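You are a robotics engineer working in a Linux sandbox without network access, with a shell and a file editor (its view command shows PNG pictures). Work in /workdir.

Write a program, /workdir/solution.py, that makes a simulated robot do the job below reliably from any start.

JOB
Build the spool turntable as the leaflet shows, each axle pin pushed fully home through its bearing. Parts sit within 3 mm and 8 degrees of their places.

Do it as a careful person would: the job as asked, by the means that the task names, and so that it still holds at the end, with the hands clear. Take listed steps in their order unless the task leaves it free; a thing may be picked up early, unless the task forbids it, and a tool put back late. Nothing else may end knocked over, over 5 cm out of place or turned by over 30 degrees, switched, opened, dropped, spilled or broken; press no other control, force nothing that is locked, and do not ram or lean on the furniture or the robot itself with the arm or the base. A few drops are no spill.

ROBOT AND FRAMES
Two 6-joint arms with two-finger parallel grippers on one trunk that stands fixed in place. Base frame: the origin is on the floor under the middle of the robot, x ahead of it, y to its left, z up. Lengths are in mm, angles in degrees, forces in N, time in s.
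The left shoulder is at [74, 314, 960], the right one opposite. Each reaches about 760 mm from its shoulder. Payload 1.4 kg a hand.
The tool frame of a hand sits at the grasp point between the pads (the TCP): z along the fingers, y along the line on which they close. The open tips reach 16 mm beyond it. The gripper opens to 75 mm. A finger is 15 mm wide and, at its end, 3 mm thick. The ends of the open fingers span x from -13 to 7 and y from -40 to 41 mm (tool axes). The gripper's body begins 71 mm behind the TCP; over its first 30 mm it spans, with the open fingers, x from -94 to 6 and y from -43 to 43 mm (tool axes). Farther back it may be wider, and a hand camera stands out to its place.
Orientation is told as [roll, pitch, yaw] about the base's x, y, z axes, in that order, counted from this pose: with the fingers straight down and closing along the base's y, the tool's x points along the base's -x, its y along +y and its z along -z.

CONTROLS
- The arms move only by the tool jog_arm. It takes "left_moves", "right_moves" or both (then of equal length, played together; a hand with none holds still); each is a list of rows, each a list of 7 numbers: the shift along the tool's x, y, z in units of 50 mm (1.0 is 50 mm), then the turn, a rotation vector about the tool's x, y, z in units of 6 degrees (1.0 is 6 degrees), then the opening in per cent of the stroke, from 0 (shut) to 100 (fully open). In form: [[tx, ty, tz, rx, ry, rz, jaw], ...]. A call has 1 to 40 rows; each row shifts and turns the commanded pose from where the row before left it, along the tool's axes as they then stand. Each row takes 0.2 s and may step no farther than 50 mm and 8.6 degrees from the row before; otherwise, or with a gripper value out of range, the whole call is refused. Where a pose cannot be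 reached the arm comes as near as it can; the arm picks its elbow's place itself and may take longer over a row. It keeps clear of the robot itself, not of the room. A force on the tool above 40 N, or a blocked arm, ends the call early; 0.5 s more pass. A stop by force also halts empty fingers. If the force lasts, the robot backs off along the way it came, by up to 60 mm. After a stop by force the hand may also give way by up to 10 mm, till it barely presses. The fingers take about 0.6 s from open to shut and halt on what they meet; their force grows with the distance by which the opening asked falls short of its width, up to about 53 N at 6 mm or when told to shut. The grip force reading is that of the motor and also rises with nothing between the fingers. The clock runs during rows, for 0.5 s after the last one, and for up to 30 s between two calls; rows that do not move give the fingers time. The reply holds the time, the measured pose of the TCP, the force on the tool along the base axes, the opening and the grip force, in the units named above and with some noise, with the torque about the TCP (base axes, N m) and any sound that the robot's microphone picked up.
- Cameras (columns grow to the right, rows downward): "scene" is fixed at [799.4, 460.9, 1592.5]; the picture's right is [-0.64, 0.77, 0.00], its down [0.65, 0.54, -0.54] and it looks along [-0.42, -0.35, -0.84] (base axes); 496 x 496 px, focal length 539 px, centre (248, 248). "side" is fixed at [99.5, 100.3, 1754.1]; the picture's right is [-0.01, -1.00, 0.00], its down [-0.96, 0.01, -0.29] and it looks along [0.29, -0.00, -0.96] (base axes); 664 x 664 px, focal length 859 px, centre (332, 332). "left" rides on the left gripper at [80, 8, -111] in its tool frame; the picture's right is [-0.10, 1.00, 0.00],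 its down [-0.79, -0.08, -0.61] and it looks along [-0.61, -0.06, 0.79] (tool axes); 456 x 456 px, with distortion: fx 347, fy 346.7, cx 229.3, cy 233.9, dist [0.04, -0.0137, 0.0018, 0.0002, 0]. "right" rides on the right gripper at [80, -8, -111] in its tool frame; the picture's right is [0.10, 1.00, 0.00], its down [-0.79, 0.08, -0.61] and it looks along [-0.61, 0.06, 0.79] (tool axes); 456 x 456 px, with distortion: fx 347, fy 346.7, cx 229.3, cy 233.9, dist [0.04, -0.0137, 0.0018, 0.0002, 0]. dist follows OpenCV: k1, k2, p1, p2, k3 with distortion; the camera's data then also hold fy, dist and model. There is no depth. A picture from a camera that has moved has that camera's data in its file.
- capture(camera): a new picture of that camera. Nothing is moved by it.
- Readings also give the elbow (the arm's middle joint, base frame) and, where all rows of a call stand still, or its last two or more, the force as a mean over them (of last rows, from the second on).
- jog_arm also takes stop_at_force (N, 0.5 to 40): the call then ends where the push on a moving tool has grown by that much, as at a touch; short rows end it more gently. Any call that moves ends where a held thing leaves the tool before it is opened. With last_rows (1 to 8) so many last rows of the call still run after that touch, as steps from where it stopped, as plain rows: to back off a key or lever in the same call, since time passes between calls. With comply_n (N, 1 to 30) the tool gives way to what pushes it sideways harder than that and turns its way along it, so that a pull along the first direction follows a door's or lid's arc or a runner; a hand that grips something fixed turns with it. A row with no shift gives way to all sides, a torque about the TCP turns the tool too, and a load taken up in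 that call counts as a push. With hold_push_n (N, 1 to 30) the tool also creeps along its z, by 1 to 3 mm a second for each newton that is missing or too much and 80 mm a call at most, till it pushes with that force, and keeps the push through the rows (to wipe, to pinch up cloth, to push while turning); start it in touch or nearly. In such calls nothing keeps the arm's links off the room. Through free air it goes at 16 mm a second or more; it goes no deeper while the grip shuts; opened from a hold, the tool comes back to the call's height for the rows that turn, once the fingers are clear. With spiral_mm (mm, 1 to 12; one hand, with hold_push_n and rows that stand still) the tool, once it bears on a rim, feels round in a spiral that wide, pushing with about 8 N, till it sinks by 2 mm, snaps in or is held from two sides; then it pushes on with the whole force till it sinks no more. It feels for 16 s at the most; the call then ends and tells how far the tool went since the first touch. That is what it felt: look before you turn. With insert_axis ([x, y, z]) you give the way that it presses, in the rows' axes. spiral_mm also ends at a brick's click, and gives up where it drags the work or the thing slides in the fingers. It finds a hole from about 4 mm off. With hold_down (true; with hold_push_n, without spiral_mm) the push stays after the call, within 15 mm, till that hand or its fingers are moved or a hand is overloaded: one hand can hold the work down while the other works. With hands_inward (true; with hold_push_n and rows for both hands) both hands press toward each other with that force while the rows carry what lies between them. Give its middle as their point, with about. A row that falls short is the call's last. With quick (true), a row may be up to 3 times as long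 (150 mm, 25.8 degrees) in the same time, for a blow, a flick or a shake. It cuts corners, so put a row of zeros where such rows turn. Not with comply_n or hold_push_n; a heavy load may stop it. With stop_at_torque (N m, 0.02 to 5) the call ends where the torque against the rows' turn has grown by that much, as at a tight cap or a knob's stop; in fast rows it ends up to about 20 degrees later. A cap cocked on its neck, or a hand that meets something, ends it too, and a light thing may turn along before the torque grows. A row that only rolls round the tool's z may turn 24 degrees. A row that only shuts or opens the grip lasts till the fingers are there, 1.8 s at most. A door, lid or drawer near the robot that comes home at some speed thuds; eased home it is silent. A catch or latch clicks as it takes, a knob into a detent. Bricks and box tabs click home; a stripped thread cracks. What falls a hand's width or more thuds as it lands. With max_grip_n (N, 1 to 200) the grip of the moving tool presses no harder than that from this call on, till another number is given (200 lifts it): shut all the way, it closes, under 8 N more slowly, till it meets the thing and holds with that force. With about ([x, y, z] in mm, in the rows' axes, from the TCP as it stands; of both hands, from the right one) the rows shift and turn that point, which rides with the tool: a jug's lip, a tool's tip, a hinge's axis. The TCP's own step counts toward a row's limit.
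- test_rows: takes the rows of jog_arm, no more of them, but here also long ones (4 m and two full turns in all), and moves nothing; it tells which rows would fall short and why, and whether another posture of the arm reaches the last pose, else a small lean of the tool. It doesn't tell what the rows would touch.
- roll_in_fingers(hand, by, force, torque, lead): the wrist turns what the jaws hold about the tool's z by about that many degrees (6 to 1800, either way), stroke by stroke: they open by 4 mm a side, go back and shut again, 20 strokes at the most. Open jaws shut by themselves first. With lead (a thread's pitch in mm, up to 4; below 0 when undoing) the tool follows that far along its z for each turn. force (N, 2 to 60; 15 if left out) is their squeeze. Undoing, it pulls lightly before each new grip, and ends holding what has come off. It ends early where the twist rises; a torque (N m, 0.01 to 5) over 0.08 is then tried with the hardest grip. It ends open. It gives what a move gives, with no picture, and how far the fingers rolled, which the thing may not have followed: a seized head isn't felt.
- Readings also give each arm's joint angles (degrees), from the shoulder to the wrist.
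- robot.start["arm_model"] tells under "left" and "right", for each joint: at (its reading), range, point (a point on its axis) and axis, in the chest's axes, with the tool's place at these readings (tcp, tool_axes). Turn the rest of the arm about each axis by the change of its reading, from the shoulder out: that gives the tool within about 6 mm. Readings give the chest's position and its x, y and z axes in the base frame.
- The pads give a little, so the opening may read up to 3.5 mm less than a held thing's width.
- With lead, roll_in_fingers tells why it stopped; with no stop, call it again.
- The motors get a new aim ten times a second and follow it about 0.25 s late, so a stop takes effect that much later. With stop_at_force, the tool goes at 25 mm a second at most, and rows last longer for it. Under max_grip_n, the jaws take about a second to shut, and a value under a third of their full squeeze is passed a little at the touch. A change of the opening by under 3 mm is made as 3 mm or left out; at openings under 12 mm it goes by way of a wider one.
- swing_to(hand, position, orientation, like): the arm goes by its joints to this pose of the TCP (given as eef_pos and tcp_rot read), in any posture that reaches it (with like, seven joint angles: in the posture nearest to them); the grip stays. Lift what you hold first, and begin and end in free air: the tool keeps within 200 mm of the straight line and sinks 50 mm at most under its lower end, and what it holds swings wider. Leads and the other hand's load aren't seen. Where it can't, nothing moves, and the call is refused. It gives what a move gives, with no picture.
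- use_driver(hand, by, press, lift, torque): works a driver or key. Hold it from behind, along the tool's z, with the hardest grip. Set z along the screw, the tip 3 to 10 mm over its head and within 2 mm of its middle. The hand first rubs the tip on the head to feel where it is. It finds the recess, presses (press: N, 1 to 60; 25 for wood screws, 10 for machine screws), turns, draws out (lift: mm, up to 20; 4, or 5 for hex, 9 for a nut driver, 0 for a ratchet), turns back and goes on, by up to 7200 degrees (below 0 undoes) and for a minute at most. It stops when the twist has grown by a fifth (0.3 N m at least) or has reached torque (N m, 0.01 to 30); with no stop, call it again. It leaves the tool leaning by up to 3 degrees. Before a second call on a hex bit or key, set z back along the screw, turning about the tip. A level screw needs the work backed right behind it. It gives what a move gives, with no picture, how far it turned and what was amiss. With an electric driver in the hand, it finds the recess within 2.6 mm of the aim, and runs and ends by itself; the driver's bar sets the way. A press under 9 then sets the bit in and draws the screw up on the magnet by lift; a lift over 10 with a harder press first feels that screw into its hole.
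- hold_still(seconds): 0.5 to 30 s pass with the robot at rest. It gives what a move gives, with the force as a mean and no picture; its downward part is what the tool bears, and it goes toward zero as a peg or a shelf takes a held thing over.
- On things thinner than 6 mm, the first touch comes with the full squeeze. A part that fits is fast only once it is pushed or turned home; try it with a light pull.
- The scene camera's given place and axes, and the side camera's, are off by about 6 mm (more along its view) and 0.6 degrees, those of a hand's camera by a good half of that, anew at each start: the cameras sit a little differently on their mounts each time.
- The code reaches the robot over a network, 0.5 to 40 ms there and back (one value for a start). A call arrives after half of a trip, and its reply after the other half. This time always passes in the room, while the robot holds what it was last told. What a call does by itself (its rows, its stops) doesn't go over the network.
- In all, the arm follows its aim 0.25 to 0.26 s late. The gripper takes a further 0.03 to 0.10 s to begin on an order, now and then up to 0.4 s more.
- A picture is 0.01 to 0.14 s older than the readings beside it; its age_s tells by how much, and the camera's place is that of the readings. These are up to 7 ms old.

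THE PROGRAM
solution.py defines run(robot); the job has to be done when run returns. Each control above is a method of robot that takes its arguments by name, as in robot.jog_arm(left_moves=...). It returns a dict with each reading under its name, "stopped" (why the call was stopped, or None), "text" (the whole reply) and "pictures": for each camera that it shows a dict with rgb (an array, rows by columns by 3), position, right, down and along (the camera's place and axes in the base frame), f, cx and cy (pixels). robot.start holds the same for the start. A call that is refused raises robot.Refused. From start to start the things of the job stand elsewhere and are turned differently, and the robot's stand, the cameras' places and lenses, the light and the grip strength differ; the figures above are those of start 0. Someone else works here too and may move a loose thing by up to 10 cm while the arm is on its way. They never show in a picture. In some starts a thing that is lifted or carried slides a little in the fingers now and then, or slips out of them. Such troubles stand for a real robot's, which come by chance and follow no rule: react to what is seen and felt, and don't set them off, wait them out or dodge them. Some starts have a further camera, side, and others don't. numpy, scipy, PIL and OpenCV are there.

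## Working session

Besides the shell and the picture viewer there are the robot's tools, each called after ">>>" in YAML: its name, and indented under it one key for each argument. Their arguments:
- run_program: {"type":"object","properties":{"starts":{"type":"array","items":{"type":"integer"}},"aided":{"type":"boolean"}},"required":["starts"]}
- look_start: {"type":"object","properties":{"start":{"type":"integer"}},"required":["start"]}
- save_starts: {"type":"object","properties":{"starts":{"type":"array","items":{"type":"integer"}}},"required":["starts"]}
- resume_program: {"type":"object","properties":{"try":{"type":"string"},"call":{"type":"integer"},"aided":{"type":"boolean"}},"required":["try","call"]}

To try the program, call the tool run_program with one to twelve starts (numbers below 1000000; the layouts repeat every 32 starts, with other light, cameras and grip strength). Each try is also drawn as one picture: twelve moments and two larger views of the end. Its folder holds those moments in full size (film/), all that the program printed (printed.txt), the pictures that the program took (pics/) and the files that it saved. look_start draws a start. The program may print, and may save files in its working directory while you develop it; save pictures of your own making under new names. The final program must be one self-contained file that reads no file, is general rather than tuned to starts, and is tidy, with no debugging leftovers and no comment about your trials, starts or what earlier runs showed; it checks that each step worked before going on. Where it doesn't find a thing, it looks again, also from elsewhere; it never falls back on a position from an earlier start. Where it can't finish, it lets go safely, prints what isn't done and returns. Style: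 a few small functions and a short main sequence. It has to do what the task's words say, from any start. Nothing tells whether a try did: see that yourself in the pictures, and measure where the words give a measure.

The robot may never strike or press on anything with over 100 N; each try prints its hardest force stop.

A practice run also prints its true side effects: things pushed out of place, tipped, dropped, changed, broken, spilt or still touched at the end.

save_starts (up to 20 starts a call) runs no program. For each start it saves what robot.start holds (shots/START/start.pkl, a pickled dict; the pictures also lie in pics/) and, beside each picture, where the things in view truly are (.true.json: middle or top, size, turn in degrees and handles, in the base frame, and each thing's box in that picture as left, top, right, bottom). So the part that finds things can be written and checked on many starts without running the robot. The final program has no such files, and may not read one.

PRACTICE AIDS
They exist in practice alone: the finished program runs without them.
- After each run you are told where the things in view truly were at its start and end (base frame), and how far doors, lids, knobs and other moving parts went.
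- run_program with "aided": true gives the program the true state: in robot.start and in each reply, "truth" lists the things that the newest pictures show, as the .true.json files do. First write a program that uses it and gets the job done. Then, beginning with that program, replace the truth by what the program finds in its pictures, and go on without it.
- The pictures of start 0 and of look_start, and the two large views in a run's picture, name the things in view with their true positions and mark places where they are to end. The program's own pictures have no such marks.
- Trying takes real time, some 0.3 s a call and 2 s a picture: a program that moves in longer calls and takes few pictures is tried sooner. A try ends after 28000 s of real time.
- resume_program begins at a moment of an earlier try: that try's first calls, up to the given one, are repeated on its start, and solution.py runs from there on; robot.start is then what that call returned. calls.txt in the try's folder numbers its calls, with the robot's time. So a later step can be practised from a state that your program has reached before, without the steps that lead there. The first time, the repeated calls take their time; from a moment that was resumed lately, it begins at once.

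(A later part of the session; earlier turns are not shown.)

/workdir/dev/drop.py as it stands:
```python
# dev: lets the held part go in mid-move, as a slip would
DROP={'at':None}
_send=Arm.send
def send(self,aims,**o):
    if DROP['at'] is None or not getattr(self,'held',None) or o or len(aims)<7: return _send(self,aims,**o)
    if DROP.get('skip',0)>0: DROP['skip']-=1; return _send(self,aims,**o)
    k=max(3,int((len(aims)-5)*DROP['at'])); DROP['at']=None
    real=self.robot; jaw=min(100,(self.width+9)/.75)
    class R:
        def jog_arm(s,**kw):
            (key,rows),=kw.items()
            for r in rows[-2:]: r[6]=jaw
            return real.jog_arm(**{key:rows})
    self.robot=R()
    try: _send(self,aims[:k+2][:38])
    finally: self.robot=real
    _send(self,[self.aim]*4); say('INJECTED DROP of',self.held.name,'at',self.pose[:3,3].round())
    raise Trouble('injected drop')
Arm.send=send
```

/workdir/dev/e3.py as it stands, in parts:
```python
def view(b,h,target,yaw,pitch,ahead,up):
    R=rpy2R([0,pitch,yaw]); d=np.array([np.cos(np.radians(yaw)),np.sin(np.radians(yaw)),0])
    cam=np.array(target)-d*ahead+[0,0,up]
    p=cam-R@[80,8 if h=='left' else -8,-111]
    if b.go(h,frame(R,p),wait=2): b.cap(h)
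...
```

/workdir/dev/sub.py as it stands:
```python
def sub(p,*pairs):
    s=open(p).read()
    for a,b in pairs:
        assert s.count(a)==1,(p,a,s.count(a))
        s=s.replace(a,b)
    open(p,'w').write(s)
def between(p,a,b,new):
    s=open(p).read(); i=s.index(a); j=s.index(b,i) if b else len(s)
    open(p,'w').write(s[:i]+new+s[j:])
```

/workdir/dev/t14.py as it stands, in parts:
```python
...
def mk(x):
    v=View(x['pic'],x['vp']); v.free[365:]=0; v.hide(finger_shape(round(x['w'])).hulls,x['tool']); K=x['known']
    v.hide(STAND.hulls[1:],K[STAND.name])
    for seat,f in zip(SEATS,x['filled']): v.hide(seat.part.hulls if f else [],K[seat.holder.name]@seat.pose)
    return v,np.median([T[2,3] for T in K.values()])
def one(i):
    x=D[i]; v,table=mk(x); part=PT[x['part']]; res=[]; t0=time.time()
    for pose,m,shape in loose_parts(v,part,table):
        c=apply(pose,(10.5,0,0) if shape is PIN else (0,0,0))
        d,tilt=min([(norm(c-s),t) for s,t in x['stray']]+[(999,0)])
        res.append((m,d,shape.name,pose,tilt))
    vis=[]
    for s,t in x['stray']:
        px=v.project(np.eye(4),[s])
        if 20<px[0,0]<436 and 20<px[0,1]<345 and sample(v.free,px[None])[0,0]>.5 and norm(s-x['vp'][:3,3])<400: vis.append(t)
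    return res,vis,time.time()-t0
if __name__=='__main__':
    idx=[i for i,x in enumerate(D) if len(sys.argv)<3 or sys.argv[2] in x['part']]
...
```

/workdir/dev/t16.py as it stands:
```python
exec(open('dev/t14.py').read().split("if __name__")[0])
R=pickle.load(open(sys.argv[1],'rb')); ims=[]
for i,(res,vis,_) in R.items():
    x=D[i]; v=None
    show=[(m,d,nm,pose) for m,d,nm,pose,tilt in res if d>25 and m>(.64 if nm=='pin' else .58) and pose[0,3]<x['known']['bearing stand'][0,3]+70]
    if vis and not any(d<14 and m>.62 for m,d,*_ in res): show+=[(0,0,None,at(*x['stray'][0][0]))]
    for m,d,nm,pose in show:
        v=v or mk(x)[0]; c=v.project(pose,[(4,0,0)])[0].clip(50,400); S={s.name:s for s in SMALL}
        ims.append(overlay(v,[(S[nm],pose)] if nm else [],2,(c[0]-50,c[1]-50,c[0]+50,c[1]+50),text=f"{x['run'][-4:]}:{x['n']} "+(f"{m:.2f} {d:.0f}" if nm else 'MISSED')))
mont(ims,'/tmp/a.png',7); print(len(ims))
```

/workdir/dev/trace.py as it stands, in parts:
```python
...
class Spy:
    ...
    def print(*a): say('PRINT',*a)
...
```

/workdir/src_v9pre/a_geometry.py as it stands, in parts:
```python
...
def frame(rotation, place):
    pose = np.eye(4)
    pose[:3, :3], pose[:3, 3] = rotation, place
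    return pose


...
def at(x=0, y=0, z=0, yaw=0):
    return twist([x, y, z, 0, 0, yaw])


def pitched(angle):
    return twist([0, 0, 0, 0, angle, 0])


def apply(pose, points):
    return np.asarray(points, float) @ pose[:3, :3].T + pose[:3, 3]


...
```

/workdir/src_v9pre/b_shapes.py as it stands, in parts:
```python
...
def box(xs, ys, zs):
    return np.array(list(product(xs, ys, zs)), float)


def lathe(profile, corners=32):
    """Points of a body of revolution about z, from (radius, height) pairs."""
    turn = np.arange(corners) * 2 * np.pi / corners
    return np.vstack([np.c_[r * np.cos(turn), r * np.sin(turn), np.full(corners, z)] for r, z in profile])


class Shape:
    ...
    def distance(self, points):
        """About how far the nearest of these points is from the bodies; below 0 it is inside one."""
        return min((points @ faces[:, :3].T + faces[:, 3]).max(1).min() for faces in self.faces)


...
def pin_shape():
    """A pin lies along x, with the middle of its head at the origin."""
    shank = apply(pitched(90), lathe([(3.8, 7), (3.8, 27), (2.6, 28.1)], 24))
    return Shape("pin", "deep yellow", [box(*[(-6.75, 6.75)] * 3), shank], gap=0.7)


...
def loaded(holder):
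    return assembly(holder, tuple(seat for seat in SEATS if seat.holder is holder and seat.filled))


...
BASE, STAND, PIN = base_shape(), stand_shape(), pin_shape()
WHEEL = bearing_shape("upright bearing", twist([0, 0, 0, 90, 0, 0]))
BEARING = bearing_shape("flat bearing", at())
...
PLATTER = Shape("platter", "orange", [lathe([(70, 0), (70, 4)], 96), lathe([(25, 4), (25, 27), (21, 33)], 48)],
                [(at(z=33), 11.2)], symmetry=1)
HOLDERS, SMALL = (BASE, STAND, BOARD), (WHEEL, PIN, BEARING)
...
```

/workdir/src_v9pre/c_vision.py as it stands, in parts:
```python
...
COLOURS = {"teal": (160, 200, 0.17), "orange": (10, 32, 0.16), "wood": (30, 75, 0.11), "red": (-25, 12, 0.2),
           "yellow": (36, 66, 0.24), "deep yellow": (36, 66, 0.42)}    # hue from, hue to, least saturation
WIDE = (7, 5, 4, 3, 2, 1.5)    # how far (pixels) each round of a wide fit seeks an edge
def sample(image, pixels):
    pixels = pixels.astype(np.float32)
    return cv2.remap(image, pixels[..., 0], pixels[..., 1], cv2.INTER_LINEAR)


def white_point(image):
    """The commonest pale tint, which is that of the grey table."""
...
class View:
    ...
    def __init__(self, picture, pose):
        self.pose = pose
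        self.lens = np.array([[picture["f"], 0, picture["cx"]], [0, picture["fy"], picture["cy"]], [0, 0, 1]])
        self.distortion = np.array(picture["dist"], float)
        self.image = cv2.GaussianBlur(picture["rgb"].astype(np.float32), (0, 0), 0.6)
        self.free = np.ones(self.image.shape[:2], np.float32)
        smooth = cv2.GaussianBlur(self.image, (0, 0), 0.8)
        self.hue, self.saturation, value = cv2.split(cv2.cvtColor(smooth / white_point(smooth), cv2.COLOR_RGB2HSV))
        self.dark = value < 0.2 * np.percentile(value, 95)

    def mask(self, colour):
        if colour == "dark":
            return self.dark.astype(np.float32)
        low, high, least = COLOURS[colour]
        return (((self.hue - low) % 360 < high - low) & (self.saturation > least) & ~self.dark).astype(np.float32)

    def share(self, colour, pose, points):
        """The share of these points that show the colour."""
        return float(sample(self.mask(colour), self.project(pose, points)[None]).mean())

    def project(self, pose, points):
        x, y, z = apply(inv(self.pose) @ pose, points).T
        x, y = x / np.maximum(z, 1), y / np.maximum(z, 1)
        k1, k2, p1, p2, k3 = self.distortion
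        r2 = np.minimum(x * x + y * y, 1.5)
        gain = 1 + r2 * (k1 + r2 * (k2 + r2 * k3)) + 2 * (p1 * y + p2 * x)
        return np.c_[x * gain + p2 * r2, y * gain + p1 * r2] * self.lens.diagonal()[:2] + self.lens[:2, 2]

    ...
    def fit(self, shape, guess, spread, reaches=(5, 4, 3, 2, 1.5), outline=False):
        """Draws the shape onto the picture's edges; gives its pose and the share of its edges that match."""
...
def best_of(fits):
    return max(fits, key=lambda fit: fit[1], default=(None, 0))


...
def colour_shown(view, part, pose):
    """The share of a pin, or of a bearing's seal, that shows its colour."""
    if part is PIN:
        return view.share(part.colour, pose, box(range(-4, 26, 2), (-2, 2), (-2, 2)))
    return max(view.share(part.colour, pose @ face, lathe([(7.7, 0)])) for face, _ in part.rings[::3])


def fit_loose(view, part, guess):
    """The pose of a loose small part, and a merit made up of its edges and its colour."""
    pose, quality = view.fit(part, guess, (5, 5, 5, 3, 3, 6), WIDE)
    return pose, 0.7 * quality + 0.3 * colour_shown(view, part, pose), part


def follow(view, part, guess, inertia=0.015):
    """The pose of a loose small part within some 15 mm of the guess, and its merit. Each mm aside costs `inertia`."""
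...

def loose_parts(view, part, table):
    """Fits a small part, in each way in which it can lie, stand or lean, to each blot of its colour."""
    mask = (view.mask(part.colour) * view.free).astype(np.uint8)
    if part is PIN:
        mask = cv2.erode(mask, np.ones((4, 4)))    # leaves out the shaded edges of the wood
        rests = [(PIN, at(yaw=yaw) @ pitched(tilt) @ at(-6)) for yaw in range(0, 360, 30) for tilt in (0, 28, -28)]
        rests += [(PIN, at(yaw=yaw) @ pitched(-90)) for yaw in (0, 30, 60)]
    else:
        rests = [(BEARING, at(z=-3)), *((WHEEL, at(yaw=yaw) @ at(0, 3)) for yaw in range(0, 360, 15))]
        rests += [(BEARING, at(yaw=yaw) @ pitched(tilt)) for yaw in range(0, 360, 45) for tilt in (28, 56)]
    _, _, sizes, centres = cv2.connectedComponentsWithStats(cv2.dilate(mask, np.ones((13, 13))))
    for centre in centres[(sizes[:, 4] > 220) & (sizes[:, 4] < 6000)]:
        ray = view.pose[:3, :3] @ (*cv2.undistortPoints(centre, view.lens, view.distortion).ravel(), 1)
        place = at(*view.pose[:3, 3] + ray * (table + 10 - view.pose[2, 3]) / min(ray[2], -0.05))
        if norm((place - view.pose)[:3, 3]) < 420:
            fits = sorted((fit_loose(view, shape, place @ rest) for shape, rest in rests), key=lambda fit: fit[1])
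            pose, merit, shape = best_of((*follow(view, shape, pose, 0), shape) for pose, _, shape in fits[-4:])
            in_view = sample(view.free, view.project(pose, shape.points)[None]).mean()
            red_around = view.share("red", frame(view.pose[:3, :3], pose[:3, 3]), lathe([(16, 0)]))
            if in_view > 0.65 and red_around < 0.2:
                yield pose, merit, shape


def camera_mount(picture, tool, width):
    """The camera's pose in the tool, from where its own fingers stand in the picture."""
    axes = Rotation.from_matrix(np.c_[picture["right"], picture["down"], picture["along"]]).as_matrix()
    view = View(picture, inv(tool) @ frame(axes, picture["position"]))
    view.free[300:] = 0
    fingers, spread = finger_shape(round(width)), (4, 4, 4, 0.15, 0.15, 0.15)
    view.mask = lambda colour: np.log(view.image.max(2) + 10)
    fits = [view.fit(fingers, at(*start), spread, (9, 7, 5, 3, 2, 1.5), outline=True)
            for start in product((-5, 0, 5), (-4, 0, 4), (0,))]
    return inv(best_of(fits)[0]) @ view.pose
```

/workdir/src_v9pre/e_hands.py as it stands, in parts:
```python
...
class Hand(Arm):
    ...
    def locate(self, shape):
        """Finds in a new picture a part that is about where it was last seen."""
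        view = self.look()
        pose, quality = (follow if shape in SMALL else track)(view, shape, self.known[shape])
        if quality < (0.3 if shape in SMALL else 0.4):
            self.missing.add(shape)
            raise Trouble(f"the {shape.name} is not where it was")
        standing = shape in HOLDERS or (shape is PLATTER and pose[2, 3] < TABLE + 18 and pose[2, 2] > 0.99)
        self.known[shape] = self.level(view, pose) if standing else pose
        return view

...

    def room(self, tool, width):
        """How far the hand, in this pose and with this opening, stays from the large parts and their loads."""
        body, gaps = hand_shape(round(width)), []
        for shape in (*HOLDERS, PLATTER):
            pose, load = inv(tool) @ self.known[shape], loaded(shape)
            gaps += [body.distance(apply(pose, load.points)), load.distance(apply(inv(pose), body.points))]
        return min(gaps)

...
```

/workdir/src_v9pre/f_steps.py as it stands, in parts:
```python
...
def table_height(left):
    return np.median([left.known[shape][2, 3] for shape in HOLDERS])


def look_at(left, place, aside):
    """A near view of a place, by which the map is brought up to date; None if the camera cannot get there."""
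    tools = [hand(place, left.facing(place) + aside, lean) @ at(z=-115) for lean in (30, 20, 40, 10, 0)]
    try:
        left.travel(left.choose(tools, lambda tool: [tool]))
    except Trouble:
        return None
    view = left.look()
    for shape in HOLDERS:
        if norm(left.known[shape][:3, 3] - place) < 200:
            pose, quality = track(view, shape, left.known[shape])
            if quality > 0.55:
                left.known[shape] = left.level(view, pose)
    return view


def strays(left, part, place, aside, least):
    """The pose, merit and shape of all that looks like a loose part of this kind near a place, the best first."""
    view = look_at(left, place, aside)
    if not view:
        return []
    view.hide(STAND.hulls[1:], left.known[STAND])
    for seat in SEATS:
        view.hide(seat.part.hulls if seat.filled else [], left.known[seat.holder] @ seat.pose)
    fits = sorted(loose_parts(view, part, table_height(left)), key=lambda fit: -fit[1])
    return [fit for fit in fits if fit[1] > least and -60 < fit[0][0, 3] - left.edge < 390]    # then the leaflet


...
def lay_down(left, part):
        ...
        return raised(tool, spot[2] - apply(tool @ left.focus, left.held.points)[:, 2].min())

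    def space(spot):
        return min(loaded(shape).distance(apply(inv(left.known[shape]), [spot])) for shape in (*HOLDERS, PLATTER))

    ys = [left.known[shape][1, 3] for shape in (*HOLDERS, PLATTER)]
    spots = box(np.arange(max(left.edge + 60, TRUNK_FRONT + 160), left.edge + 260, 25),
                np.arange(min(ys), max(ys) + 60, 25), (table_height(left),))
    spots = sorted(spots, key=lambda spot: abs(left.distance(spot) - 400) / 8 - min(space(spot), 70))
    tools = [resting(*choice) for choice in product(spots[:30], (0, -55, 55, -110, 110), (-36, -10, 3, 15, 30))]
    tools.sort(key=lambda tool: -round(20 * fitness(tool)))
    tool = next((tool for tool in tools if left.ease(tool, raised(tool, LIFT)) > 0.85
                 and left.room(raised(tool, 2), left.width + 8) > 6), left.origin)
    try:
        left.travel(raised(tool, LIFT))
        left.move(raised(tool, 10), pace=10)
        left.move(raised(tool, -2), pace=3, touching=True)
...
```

```bash
cd /workdir && cat > /tmp/p.py <<'EOF'
exec(open('dev/sub.py').read())
sub('src/c_vision.py',
 ('''    def project(self, pose, points):''','''    def shows(self, shape, pose):
        """The share of a shape that lies in the free part of the picture."""
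        return sample(self.free, self.project(pose, shape.points)[None]).mean()

    def project(self, pose, points):'''),
 ('''        return view.share(part.colour, pose, box(range(-4, 26, 2)''','''        return view.share("yellow", pose, box(range(-4, 26, 2)'''))
between('src/c_vision.py','def loose_parts(','def camera_mount(','''def loose_parts(view, part, table, space):
    """Fits a small part to each blot of its colour: lying, standing or, where there is little `space`, leaning."""
    mask = (view.mask(part.colour) * view.free).astype(np.uint8)
    if part is PIN:
        mask = cv2.erode(mask, np.ones((4, 4)))    # leaves out the shaded edges of the wood
        level = [(PIN, at(yaw=yaw) @ at(-6)) for yaw in range(0, 360, 15)]
        level += [(PIN, at(yaw=yaw) @ pitched(-90)) for yaw in (0, 30, 60)]
        leaning = [(PIN, at(yaw=yaw) @ pitched(tilt) @ at(-6)) for yaw in range(0, 360, 30) for tilt in (28, -28)]
    else:
        level = [(BEARING, at(z=-3)), *((WHEEL, at(yaw=yaw) @ at(0, 3)) for yaw in range(0, 360, 15))]
        leaning = [(BEARING, at(yaw=yaw) @ pitched(tilt)) for yaw in range(0, 360, 45) for tilt in (28, 56)]
    _, _, sizes, centres = cv2.connectedComponentsWithStats(cv2.dilate(mask, np.ones((13, 13))))
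    for centre in centres[(sizes[:, 4] > 220) & (sizes[:, 4] < 6000)]:
        ray = view.pose[:3, :3] @ (*cv2.undistortPoints(centre, view.lens, view.distortion).ravel(), 1)
        place = at(*view.pose[:3, 3] + ray * (table + 10 - view.pose[2, 3]) / min(ray[2], -0.05))
        if norm((place - view.pose)[:3, 3]) < 420:
            rests = level + leaning if space(place[:3, 3]) < 22 else level
            fits = sorted((fit_loose(view, shape, place @ rest) for shape, rest in rests), key=lambda fit: fit[1])
            pose, merit, shape = best_of((*follow(view, shape, pose, 0), shape) for pose, _, shape in fits[-4:])
            red_around = view.share("red", frame(view.pose[:3, :3], pose[:3, 3]), lathe([(16, 0)]))
            if view.shows(shape, pose) > 0.65 and red_around < 0.2:
                yield pose, merit, shape


''')
sub('src/e_hands.py',
 ('(0.3 if shape in SMALL else 0.4)','(0.3 if shape in SMALL else 0.5)'),
 ('''    def room(self, tool, width):''','''    def space(self, spot):
        """How far a spot is from the large parts and their loads."""
        return min(loaded(shape).distance(apply(inv(self.known[shape]), [spot])) for shape in (*HOLDERS, PLATTER))

    def room(self, tool, width):'''))
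sub('src/f_steps.py',
 ('''        if norm(left.known[shape][:3, 3] - place) < 200:''','''        if norm(left.known[shape][:3, 3] - place) < 200 and view.shows(shape, left.known[shape]) > 0.55:'''),
 ('loose_parts(view, part, table_height(left))','loose_parts(view, part, table_height(left), left.space)'),
 ('''    def space(spot):
        return min(loaded(shape).distance(apply(inv(left.known[shape]), [spot])) for shape in (*HOLDERS, PLATTER))

''',''),
 ('min(space(spot), 70)','min(left.space(spot), 70)'))
sub('dev/t14.py',('loose_parts(v,part,table)',"loose_parts(v,part,table,lambda p:min(S.distance(apply(inv(x['known'][S.name]),[p])) for S in HOLDERS))"))
EOF
python3 /tmp/p.py; awk 'length>120' src/*.py; time python3 dev/t14.py /tmp/B.pkl pin
```

```text
pin views 119 stray in view 83 secs 5.0
  > 0.5 found 75 false 154
  > 0.58 found 75 false 72
  > 0.62 found 74 false 42
  > 0.7 found 71 false 22
  > 0.8 found 68 false 7
    030_start3623 192 pin m0.87 d13 true tilt 56 err 2
    030_start3623 194 pin m0.82 d2 true tilt 56 err 3
    030_start3623 196 pin m0.87 d5 true tilt 56 err 2
    030_start3623 200 pin m0.82 d4 true tilt 56 err 5
    030_start3623 202 pin m0.93 d2 true tilt 56 err 1
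    030_start3623 206 pin m0.85 d6 true tilt 56 err 2
    030_start3623 208 pin m0.85 d7 true tilt 56 err 3
    030_start3623 210 pin m0.90 d4 true tilt 56 err 2
    030_start3623 268 pin m0.62 d13 true tilt 56 err 33
    030_start3623 270 pin m0.78 d6 true tilt 56 err 5
    030_start3623 272 pin m0.88 d6 true tilt 56 err 3
    032_start3668 286 pin m0.71 d12 true tilt 90 err -28
    032_start3668 288 pin m0.68 d10 true tilt 90 err -28
    032_start3668 432 pin m0.59 d6 true tilt 90 err -26
    035_start3767 294 pin m0.70 d14 true tilt 90 err -82
real	4m59.808s
user	9m48.769s
sys	0m0.800s
```

```bash
cd /workdir && python3 dev/t16.py /tmp/B.pkl; python3 - <<'EOF'
import pickle,numpy as np
D=pickle.load(open('/tmp/hunt.pkl','rb'))
for f in 'AB':
    R=pickle.load(open(f'/tmp/{f}.pkl','rb'))
    print(f,'false on the table',sorted(round(m,2) for i in R for m,d,nm,p,t in R[i][0] if d>25 and m>.58 and p[0,3]<D[i]['known']['bearing stand'][0,3]+70))
    print([(D[i]['n'],round(m,2),round(d),round(np.degrees(np.arcsin(p[2,0])))) for i in R if '3767' in D[i]['run'] for m,d,nm,p,t in R[i][0] if d<25])
EOF
```

```text
40
A false on the table [0.59, 0.61, 0.61, 0.62, 0.62, 0.62, 0.62, 0.63, 0.63, 0.64, 0.65, 0.66, 0.67, 0.69, 0.75, 0.75, 0.76, 0.77, 0.78]
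[(114, 0.79, 14, -27), (116, 0.73, 15, -27), (145, 0.78, 4, 1), (147, 0.76, 4, 1), (234, 0.62, 12, -27), (236, 0.75, 14, -27), (267, 0.63, 11, -27), (269, 0.74, 15, -27), (294, 0.69, 11, -27), (296, 0.78, 15, -26), (314, 0.81, 12, -27), (316, 0.74, 15, -26), (335, 0.79, 18, -26)]
B false on the table [0.58, 0.58, 0.58, 0.58, 0.58, 0.59, 0.59, 0.59, 0.59, 0.59, 0.59, 0.59, 0.59, 0.6, 0.6, 0.6, 0.6, 0.6, 0.6, 0.6, 0.61, 0.61, 0.61, 0.61, 0.61, 0.61, 0.62, 0.62, 0.63, 0.63, 0.64, 0.65, 0.65, 0.65, 0.65, 0.66, 0.66, 0.66, 0.66, 0.67, 0.67, 0.67, 0.69, 0.69, 0.7, 0.72, 0.72, 0.75, 0.76, 0.76, 0.77, 0.77, 0.78, 0.79, 0.79, 0.8, 0.8, 0.82, 0.83, 0.83, 0.84]
[(114, 0.69, 19, 89), (116, 0.85, 10, 0), (145, 0.93, 4, 1), (147, 0.93, 5, 1), (234, 0.95, 4, 1), (236, 0.69, 19, 88), (267, 0.8, 15, 86), (269, 0.92, 5, 0), (294, 0.7, 14, 82), (296, 0.89, 7, 0), (314, 0.91, 5, 1), (316, 0.85, 12, -1), (335, 0.92, 14, 1), (337, 0.9, 21, 1)]
```

View /tmp/a.png

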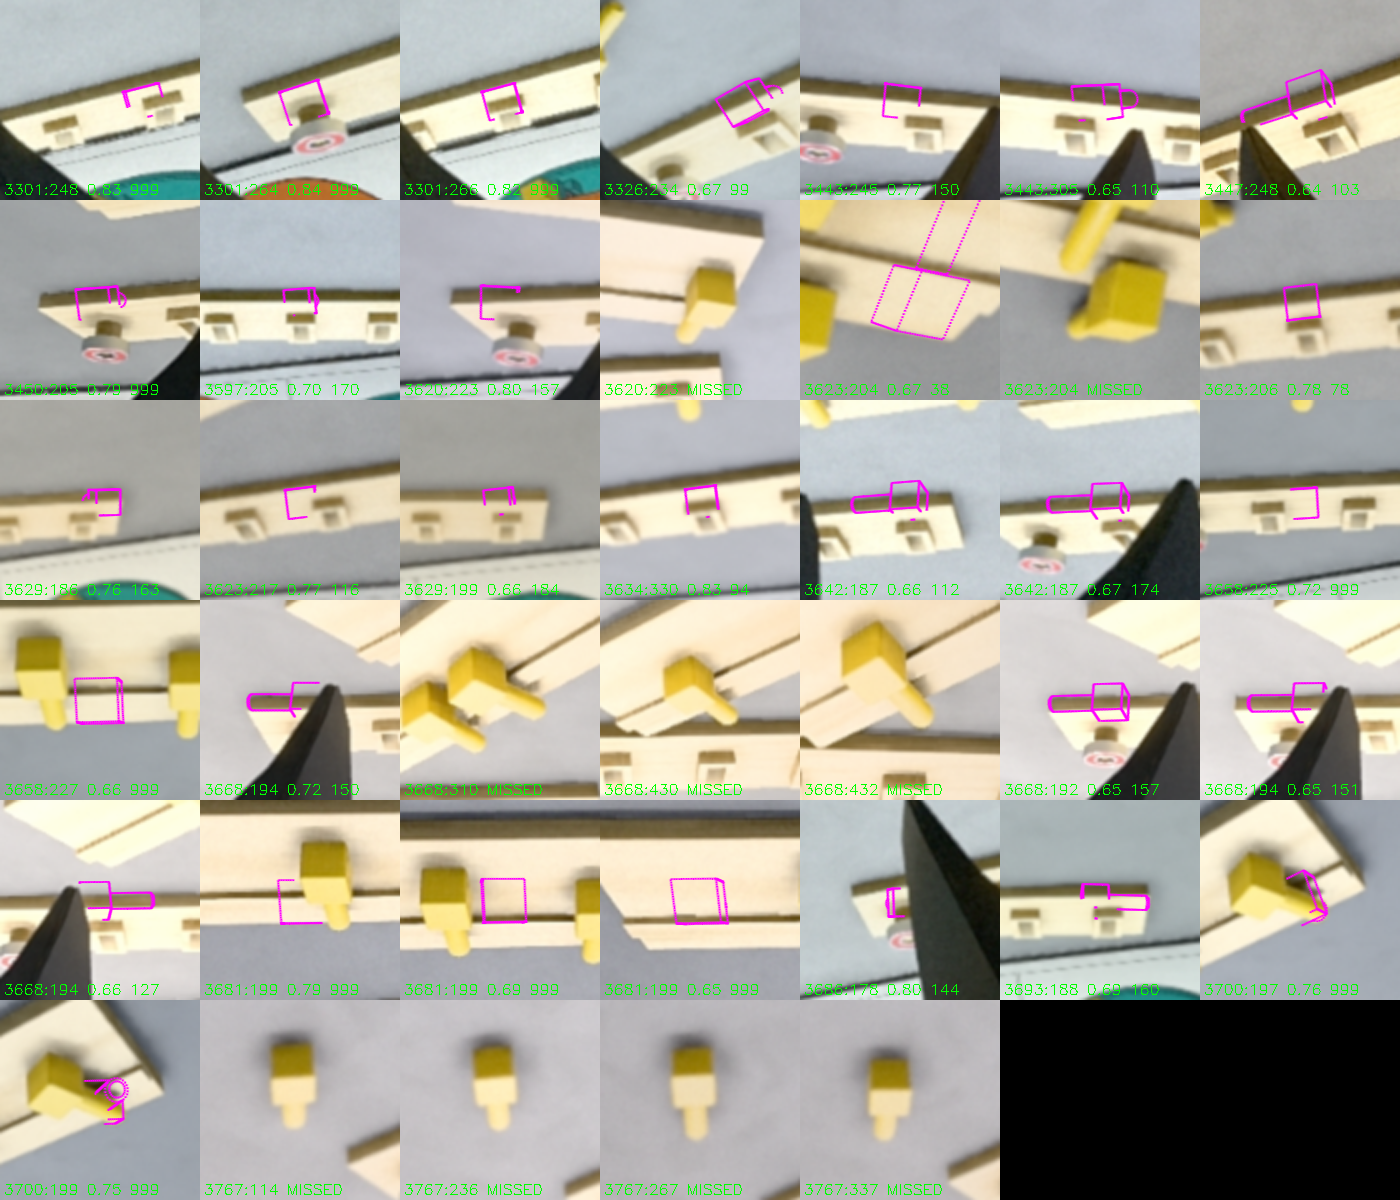

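```bash
cd /workdir && cat > dev/t18.py <<'EOF'
exec(open('dev/t14.py').read().split("if __name__")[0])
R=pickle.load(open('/tmp/B.pkl','rb')); P=[];W=[]
for i,(res,vis,_) in R.items():
    x=D[i]; v,_=mk(x); sm=cv2.GaussianBlur(v.image,(0,0),.8); val=(sm/white_point(sm)).max(2); val=val/np.percentile(val,95)
    f=np.dstack([v.hue,v.saturation,val])
    for m,d,nm,pose,t in res:
        if d<14 and m>.82: P.append(sample(f,v.project(pose,box(range(-4,26,2),(-2,2),(-2,2)))[None])[0])
    K=x['known']; pts=np.vstack([box(range(-80,81,4),(-25,25,-20,20),(2,4,6,8))])
    px=v.project(K[STAND.name],pts); ok=sample(v.free,px[None])[0]>.99
    if ok.sum()>10: W.append(sample(f,px[ok][None])[0])
img=np.full((520,1040,3),255,np.uint8)
for k,(A,c) in enumerate(((np.vstack(W),(0,0,200)),(np.vstack(P),(200,0,0)))):
    A=A[(A[:,0]>30)&(A[:,0]<70)]
    for h,s,val in A[np.random.default_rng(0).permutation(len(A))[:5000]]:
        cv2.circle(img,(int(val*400),int(510-s*500)),1,c,-1); cv2.circle(img,(520+int((h-30)*12),int(510-s*500)),1,c,-1)
    for th in (.24,.27,.3,.33,.36): print(k,th,((A[:,1]*A[:,2]>th)&(A[:,0]>36)&(A[:,0]<66)).mean().round(3),end=' | ')
    print('deep',(A[:,1]>.42).mean().round(3),'yellow',(A[:,1]>.24).mean().round(3))
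for s in np.arange(0,1,.2): cv2.putText(img,f'{s:.1f}',(0,int(510-s*500)),0,.4,(0,0,0)); cv2.putText(img,f'{s:.1f}',(int(s*400),518),0,.4,(0,0,0))
cv2.imwrite('/tmp/a.png',img)
EOF
python3 dev/t18.py
```

```text
0 0.24 0.425 | 0 0.27 0.207 | 0 0.3 0.059 | 0 0.33 0.011 | 0 0.36 0.002 | deep 0.273 yellow 0.685
1 0.24 0.999 | 1 0.27 0.997 | 1 0.3 0.988 | 1 0.33 0.977 | 1 0.36 0.938 | deep 0.809 yellow 0.999
```

View /tmp/a.png

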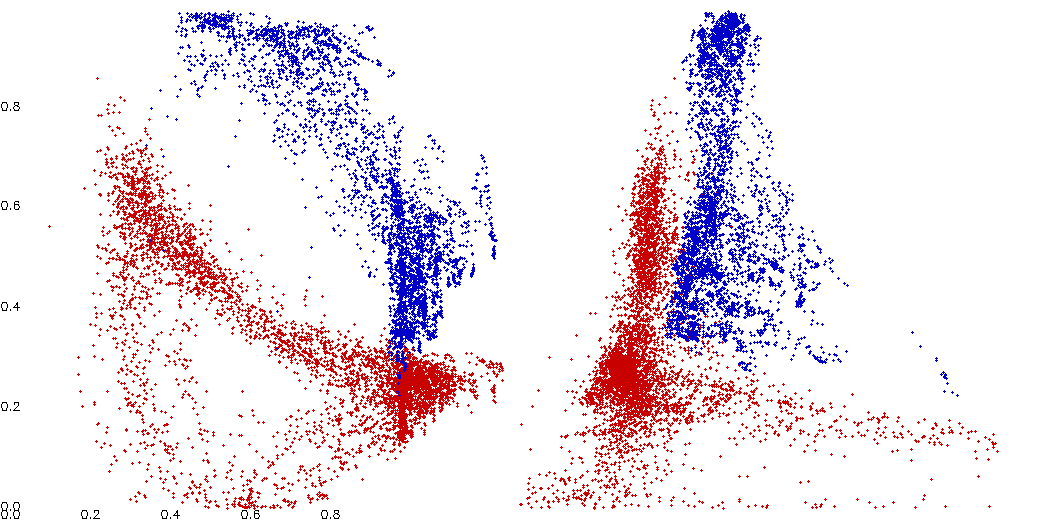

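```bash
cd /workdir && cat > /tmp/p.py <<'EOF'
exec(open('dev/sub.py').read())
sub('src/c_vision.py',
 ('"deep yellow": (36, 66, 0.42)}','"vivid yellow": (36, 66, 0.32)}'),
 ('''        self.dark = value < 0.2 * np.percentile(value, 95)
''','''        self.brightness = np.minimum(value / np.percentile(value, 95), 1)
        self.dark = self.brightness < 0.2
'''),
 ('''        return (((self.hue - low) % 360 < high - low) & (self.saturation > least) & ~self.dark).astype(np.float32)''',
  '''        strength = self.saturation * (self.brightness if "vivid" in colour else 1)    # shaded wood is yellow too
        return (((self.hue - low) % 360 < high - low) & (strength > least) & ~self.dark).astype(np.float32)'''),
 ('''        return view.share("yellow", pose, box(range(-4, 26, 2)''','''        return view.share(part.colour, pose, box(range(-4, 26, 2)'''),
 ('# leaves out the shaded edges of the wood','# leaves out the edges of the wood'))
sub('src/b_shapes.py',('"deep yellow"','"vivid yellow"'))
EOF
python3 /tmp/p.py; awk 'length>120' src/*.py; time python3 dev/t14.py /tmp/C.pkl pin;  python3 dev/t16.py /tmp/C.pkl; python3 - <<'EOF'
import pickle,numpy as np
D=pickle.load(open('/tmp/hunt.pkl','rb'))
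for f in 'C':
    R=pickle.load(open(f'/tmp/{f}.pkl','rb'))
    print(f,'false on the table',sorted(round(m,2) for i in R for m,d,nm,p,t in R[i][0] if d>25 and m>.58 and p[0,3]<D[i]['known']['bearing stand'][0,3]+70))
    print([(D[i]['n'],round(m,2),round(d),round(np.degrees(np.arcsin(p[2,0])))) for i in R if '3767' in D[i]['run'] for m,d,nm,p,t in R[i][0] if d<25])
EOF
```

```text
pin views 119 stray in view 83 secs 2.4
  > 0.5 found 76 false 32
  > 0.58 found 76 false 18
  > 0.62 found 75 false 15
  > 0.7 found 75 false 7
  > 0.8 found 72 false 4
    030_start3623 192 pin m0.58 d12 true tilt 56 err 9
    030_start3623 194 pin m0.83 d2 true tilt 56 err 3
    030_start3623 200 pin m0.82 d4 true tilt 56 err 5
    030_start3623 202 pin m0.93 d2 true tilt 56 err 1
    030_start3623 204 pin m0.82 d8 true tilt 56 err 4
    030_start3623 206 pin m0.83 d6 true tilt 56 err 2
    030_start3623 208 pin m0.82 d7 true tilt 56 err 3
    030_start3623 210 pin m0.92 d5 true tilt 56 err 2
    030_start3623 268 pin m0.84 d7 true tilt 56 err 8
    030_start3623 270 pin m0.74 d6 true tilt 56 err 5
    035_start3767 234 pin m0.66 d13 true tilt 90 err -86
13
C false on the table [0.58, 0.6, 0.6, 0.64, 0.65, 0.67, 0.68, 0.69, 0.88]
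[(114, 0.95, 4, 0), (116, 0.85, 5, 0), (145, 0.91, 4, 1), (147, 0.92, 6, 2), (234, 0.66, 13, 86), (234, 0.88, 3, 1), (236, 0.94, 1, 1), (267, 0.92, 3, 1), (269, 0.95, 1, 1), (294, 0.98, 3, 1), (296, 0.94, 4, 0), (314, 0.94, 2, 1), (316, 0.94, 3, 1), (335, 0.95, 11, 0), (337, 0.96, 16, 0)]
real	2m28.040s
user	4m48.560s
sys	0m0.445s
```

View /tmp/a.png

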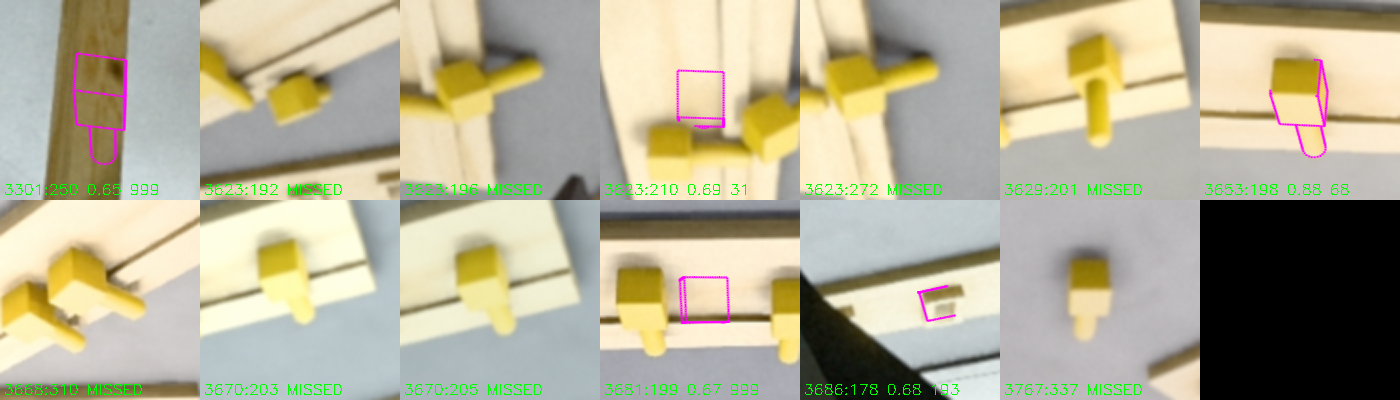

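```bash
cd /workdir && cat > dev/t19.py <<'EOF'
exec(open('dev/t14.py').read().split("if __name__")[0])
ims=[]
for i,x in enumerate(D):
    if (x['run'][-4:],x['n']) in (('3670',203),('3670',205),('3629',201),('3623',196)):
        v,table=mk(x); m=v.mask(PIN.colour)*v.free
        im=v.image[...,::-1].astype(np.uint8).copy(); a=im.copy(); a[m>0]=(255,0,255); a[v.free==0]//=2
        ims.append(np.vstack([im[:380],a[:380]])); print(x['run'],x['n'],white_point(v.image),[(round(r[0],2),round(r[1])) for r in one(i)[0]])
        c=v.project(np.eye(4),[x['stray'][0][0]])[0].astype(int); print('  hue/sat near',v.hue[c[1],c[0]-30:c[0]+31:10].round(),v.saturation[c[1],c[0]-30:c[0]+31:10].round(2))
cv2.imwrite('/tmp/a.png',np.hstack(ims))
EOF
python3 dev/t19.py
```

```text
030_start3623 196 [0.99 1.   1.01] [(0.44, 307)]
  hue/sat near [ 41.  47.  46.  46.  29. 329.  67.] [0.64 0.9  0.63 0.56 0.02 0.01 0.01]
032_start3629 201 [1.02 1.01 0.97] [(0.73, 18)]
  hue/sat near [38. 38. 44. 48. 46. 45. 47.] [0.35 0.31 0.56 0.96 0.33 0.19 0.19]
032_start3670 203 [0.93 1.02 1.05] [(0.72, 17)]
  hue/sat near [39. 37. 47. 47. 39. 38. 37.] [0.44 0.28 0.47 0.49 0.26 0.26 0.21]
032_start3670 205 [0.93 1.02 1.05] [(0.72, 16)]
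  hue/sat near [38. 41. 43. 43. 37. 37. 37.] [0.33 0.42 0.49 0.48 0.27 0.26 0.26]
```

View /tmp/a.png

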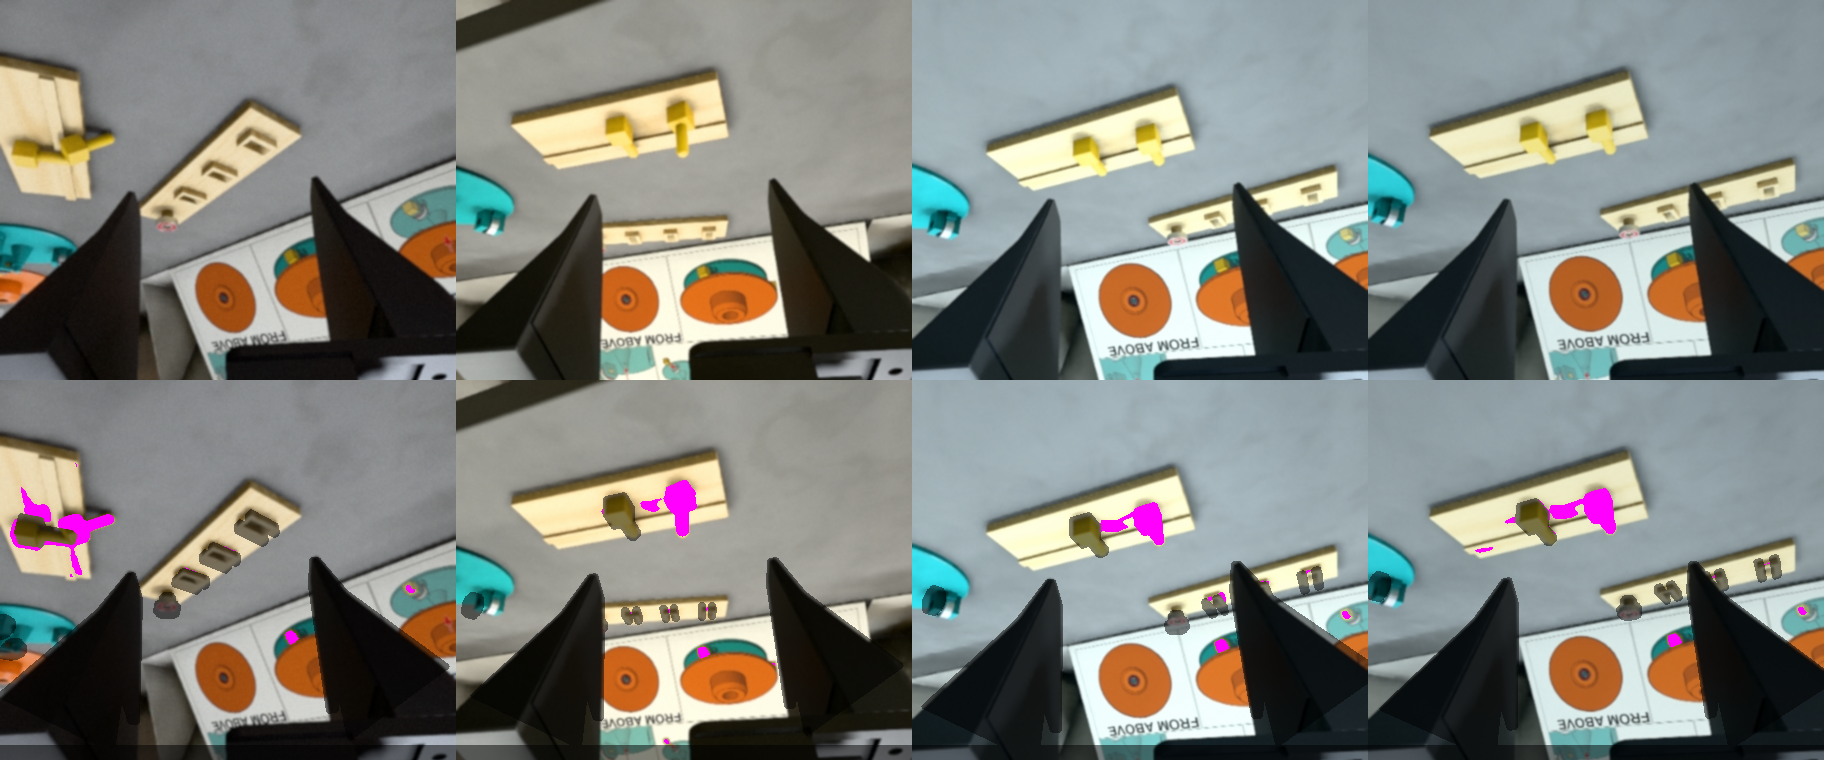

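```bash
cd /workdir && sed -i 's/"vivid yellow": (36, 66, 0.32)/"vivid yellow": (41.5, 66, 0.34)/' src/c_vision.py && awk 'length>120' src/*.py; python3 dev/t14.py /tmp/D.pkl | grep -v "3623"; python3 dev/t16.py /tmp/D.pkl; python3 - <<'EOF'
import pickle,numpy as np
D=pickle.load(open('/tmp/hunt.pkl','rb'))
R=pickle.load(open(f'/tmp/D.pkl','rb'))
for k in ('pin','bearing'): print(k,'false on the table',sorted(round(m,2) for i in R if k in D[i]['part'] for m,d,nm,p,t in R[i][0] if d>25 and m>.58 and p[0,3]<D[i]['known']['bearing stand'][0,3]+70))
EOF
```

```text
pin views 119 stray in view 83 secs 1.3
  > 0.5 found 81 false 14
  > 0.58 found 81 false 12
  > 0.62 found 81 false 12
  > 0.7 found 81 false 9
  > 0.8 found 77 false 1
bearing views 137 stray in view 89 secs 1.1
  > 0.5 found 78 false 3
  > 0.58 found 78 false 3
  > 0.62 found 78 false 3
  > 0.7 found 66 false 2
  > 0.8 found 44 false 2
    030_start3629 362 flat bearing m0.84 d2 true tilt 147 err -3
    030_start3629 364 flat bearing m0.82 d1 true tilt 147 err -4
    030_start3629 366 flat bearing m0.71 d3 true tilt 147 err -5
    030_start3629 383 flat bearing m0.84 d3 true tilt 147 err -4
    030_start3629 385 flat bearing m0.84 d3 true tilt 147 err 23
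    030_start3629 462 flat bearing m0.88 d2 true tilt 155 err 1
    030_start3629 464 flat bearing m0.88 d1 true tilt 155 err 2
    030_start3629 498 flat bearing m0.90 d2 true tilt 156 err 2
    030_start3629 500 flat bearing m0.89 d1 true tilt 156 err 2
    030_start3629 527 flat bearing m0.89 d1 true tilt 157 err 2
    030_start3629 529 flat bearing m0.88 d1 true tilt 157 err 4
    030_start3629 583 flat bearing m0.86 d1 true tilt 157 err 2
    030_start3629 585 flat bearing m0.90 d1 true tilt 157 err 3
    030_start3629 612 flat bearing m0.90 d2 true tilt 157 err 3
    032_start3634 52 flat bearing m0.79 d6 true tilt 23 err 5
    032_start3634 76 upright bearing m0.76 d12 true tilt 21 err 68
    032_start3634 90 flat bearing m0.76 d11 true tilt 21 err 7
    032_start3634 92 upright bearing m0.76 d12 true tilt 21 err 69
    033_start3634 43 flat bearing m0.70 d14 true tilt 20 err 9
    033_start3634 45 flat bearing m0.74 d9 true tilt 20 err 8
    033_start3634 81 upright bearing m0.77 d11 true tilt 20 err 70
    033_start3634 102 flat bearing m0.71 d11 true tilt 19 err 8
    033_start3634 104 upright bearing m0.76 d13 true tilt 19 err 69
    033_start3634 121 flat bearing m0.74 d12 true tilt 19 err 8
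    033_start3634 123 flat bearing m0.77 d7 true tilt 19 err 7
    033_start3634 140 flat bearing m0.76 d9 true tilt 19 err 7
    033_start3634 142 upright bearing m0.78 d11 true tilt 19 err 70
    035_start3767 234 pin m0.66 d14 true tilt 90 err -86
19
pin false on the table [0.71, 0.72, 0.88]
bearing false on the table [0.66, 0.96, 0.97]
```

View /tmp/a.png

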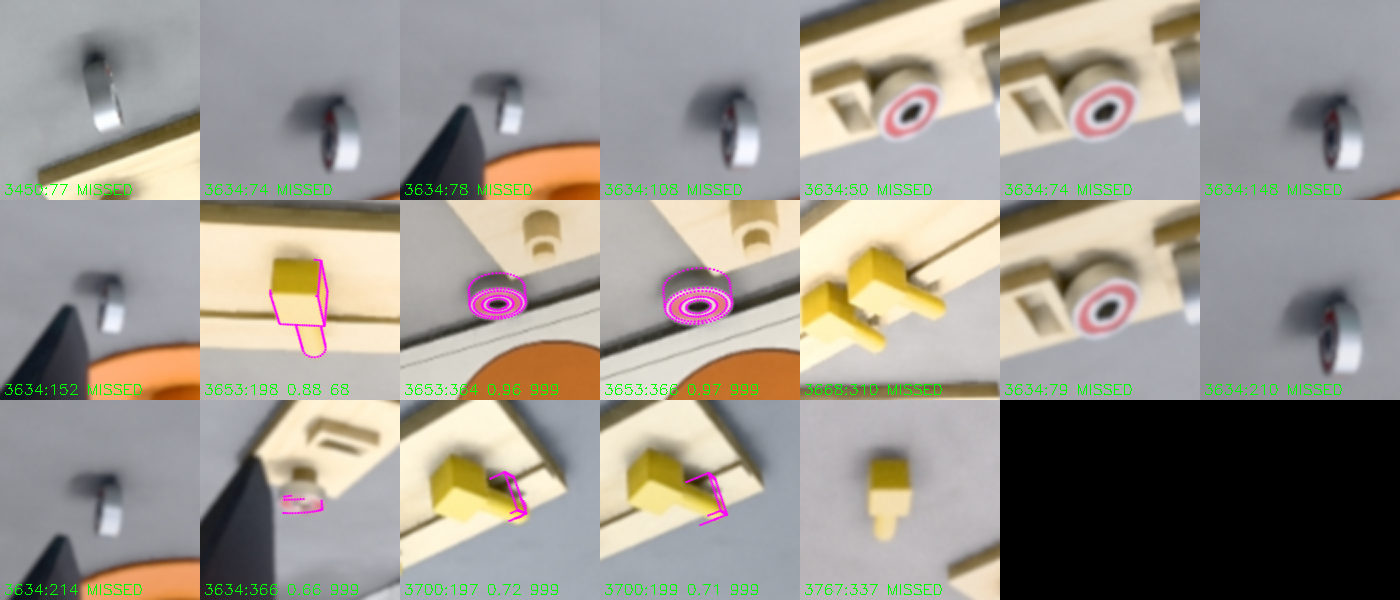

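```bash
cd /workdir; ls; ls src; wc -l src/*.py; cat mk.sh; ls dev
```

```text
dev
mk.sh
pics
runs
shots
solution.py
src
src_v1
src_v2
src_v3
src_v4
src_v5
src_v6
src_v7
src_v7pre
src_v8
src_v9pre
start0
stats.py
a_geometry.py
b_shapes.py
c_vision.py
d_arm.py
e_hands.py
f_steps.py
g_main.py
   68 src/a_geometry.py
  144 src/b_shapes.py
  261 src/c_vision.py
  152 src/d_arm.py
  226 src/e_hands.py
  467 src/f_steps.py
   32 src/g_main.py
 1350 total
#!/bin/bash
cat src/[a-g]_*.py dev/trace.py dev/drop.py dev/$1.py > solution.py && python3 -c "import ast;ast.parse(open('solution.py').read())"
a2.py
a4.py
a4b.py
a5.py
basegrip.py
basegrip2.py
bundle.py
cal_base.py
cal_base2.py
cal_fing.py
cal_rest.py
cal_rest2.py
drop.py
ds.py
dv.py
e1.py
e2.py
e3.py
e4.py
e5.py
e6.py
e7.py
edge.py
hist.py
hs.py
lib0.py
lib1.py
m1.py
m2.py
m3.py
m4.py
m5.py
m6.py
m7.py
m8.py
mend.py
mont.py
nudges.py
pins.py
plot.py
reach.py
rolls.py
rolls2.py
show.sh
sub.py
sumry.py
t1.py
t10.py
t11.py
t12.py
t13.py
t14.py
t15.py
t16.py
t17.py
t18.py
t19.py
t2.py
t3.py
t4.py
t5.py
t6.py
t7.py
t8.py
t9.py
t9b.py
trace.py
tru.py
verify.py
vis.py
x1.py
x2.py
zoom.py
```

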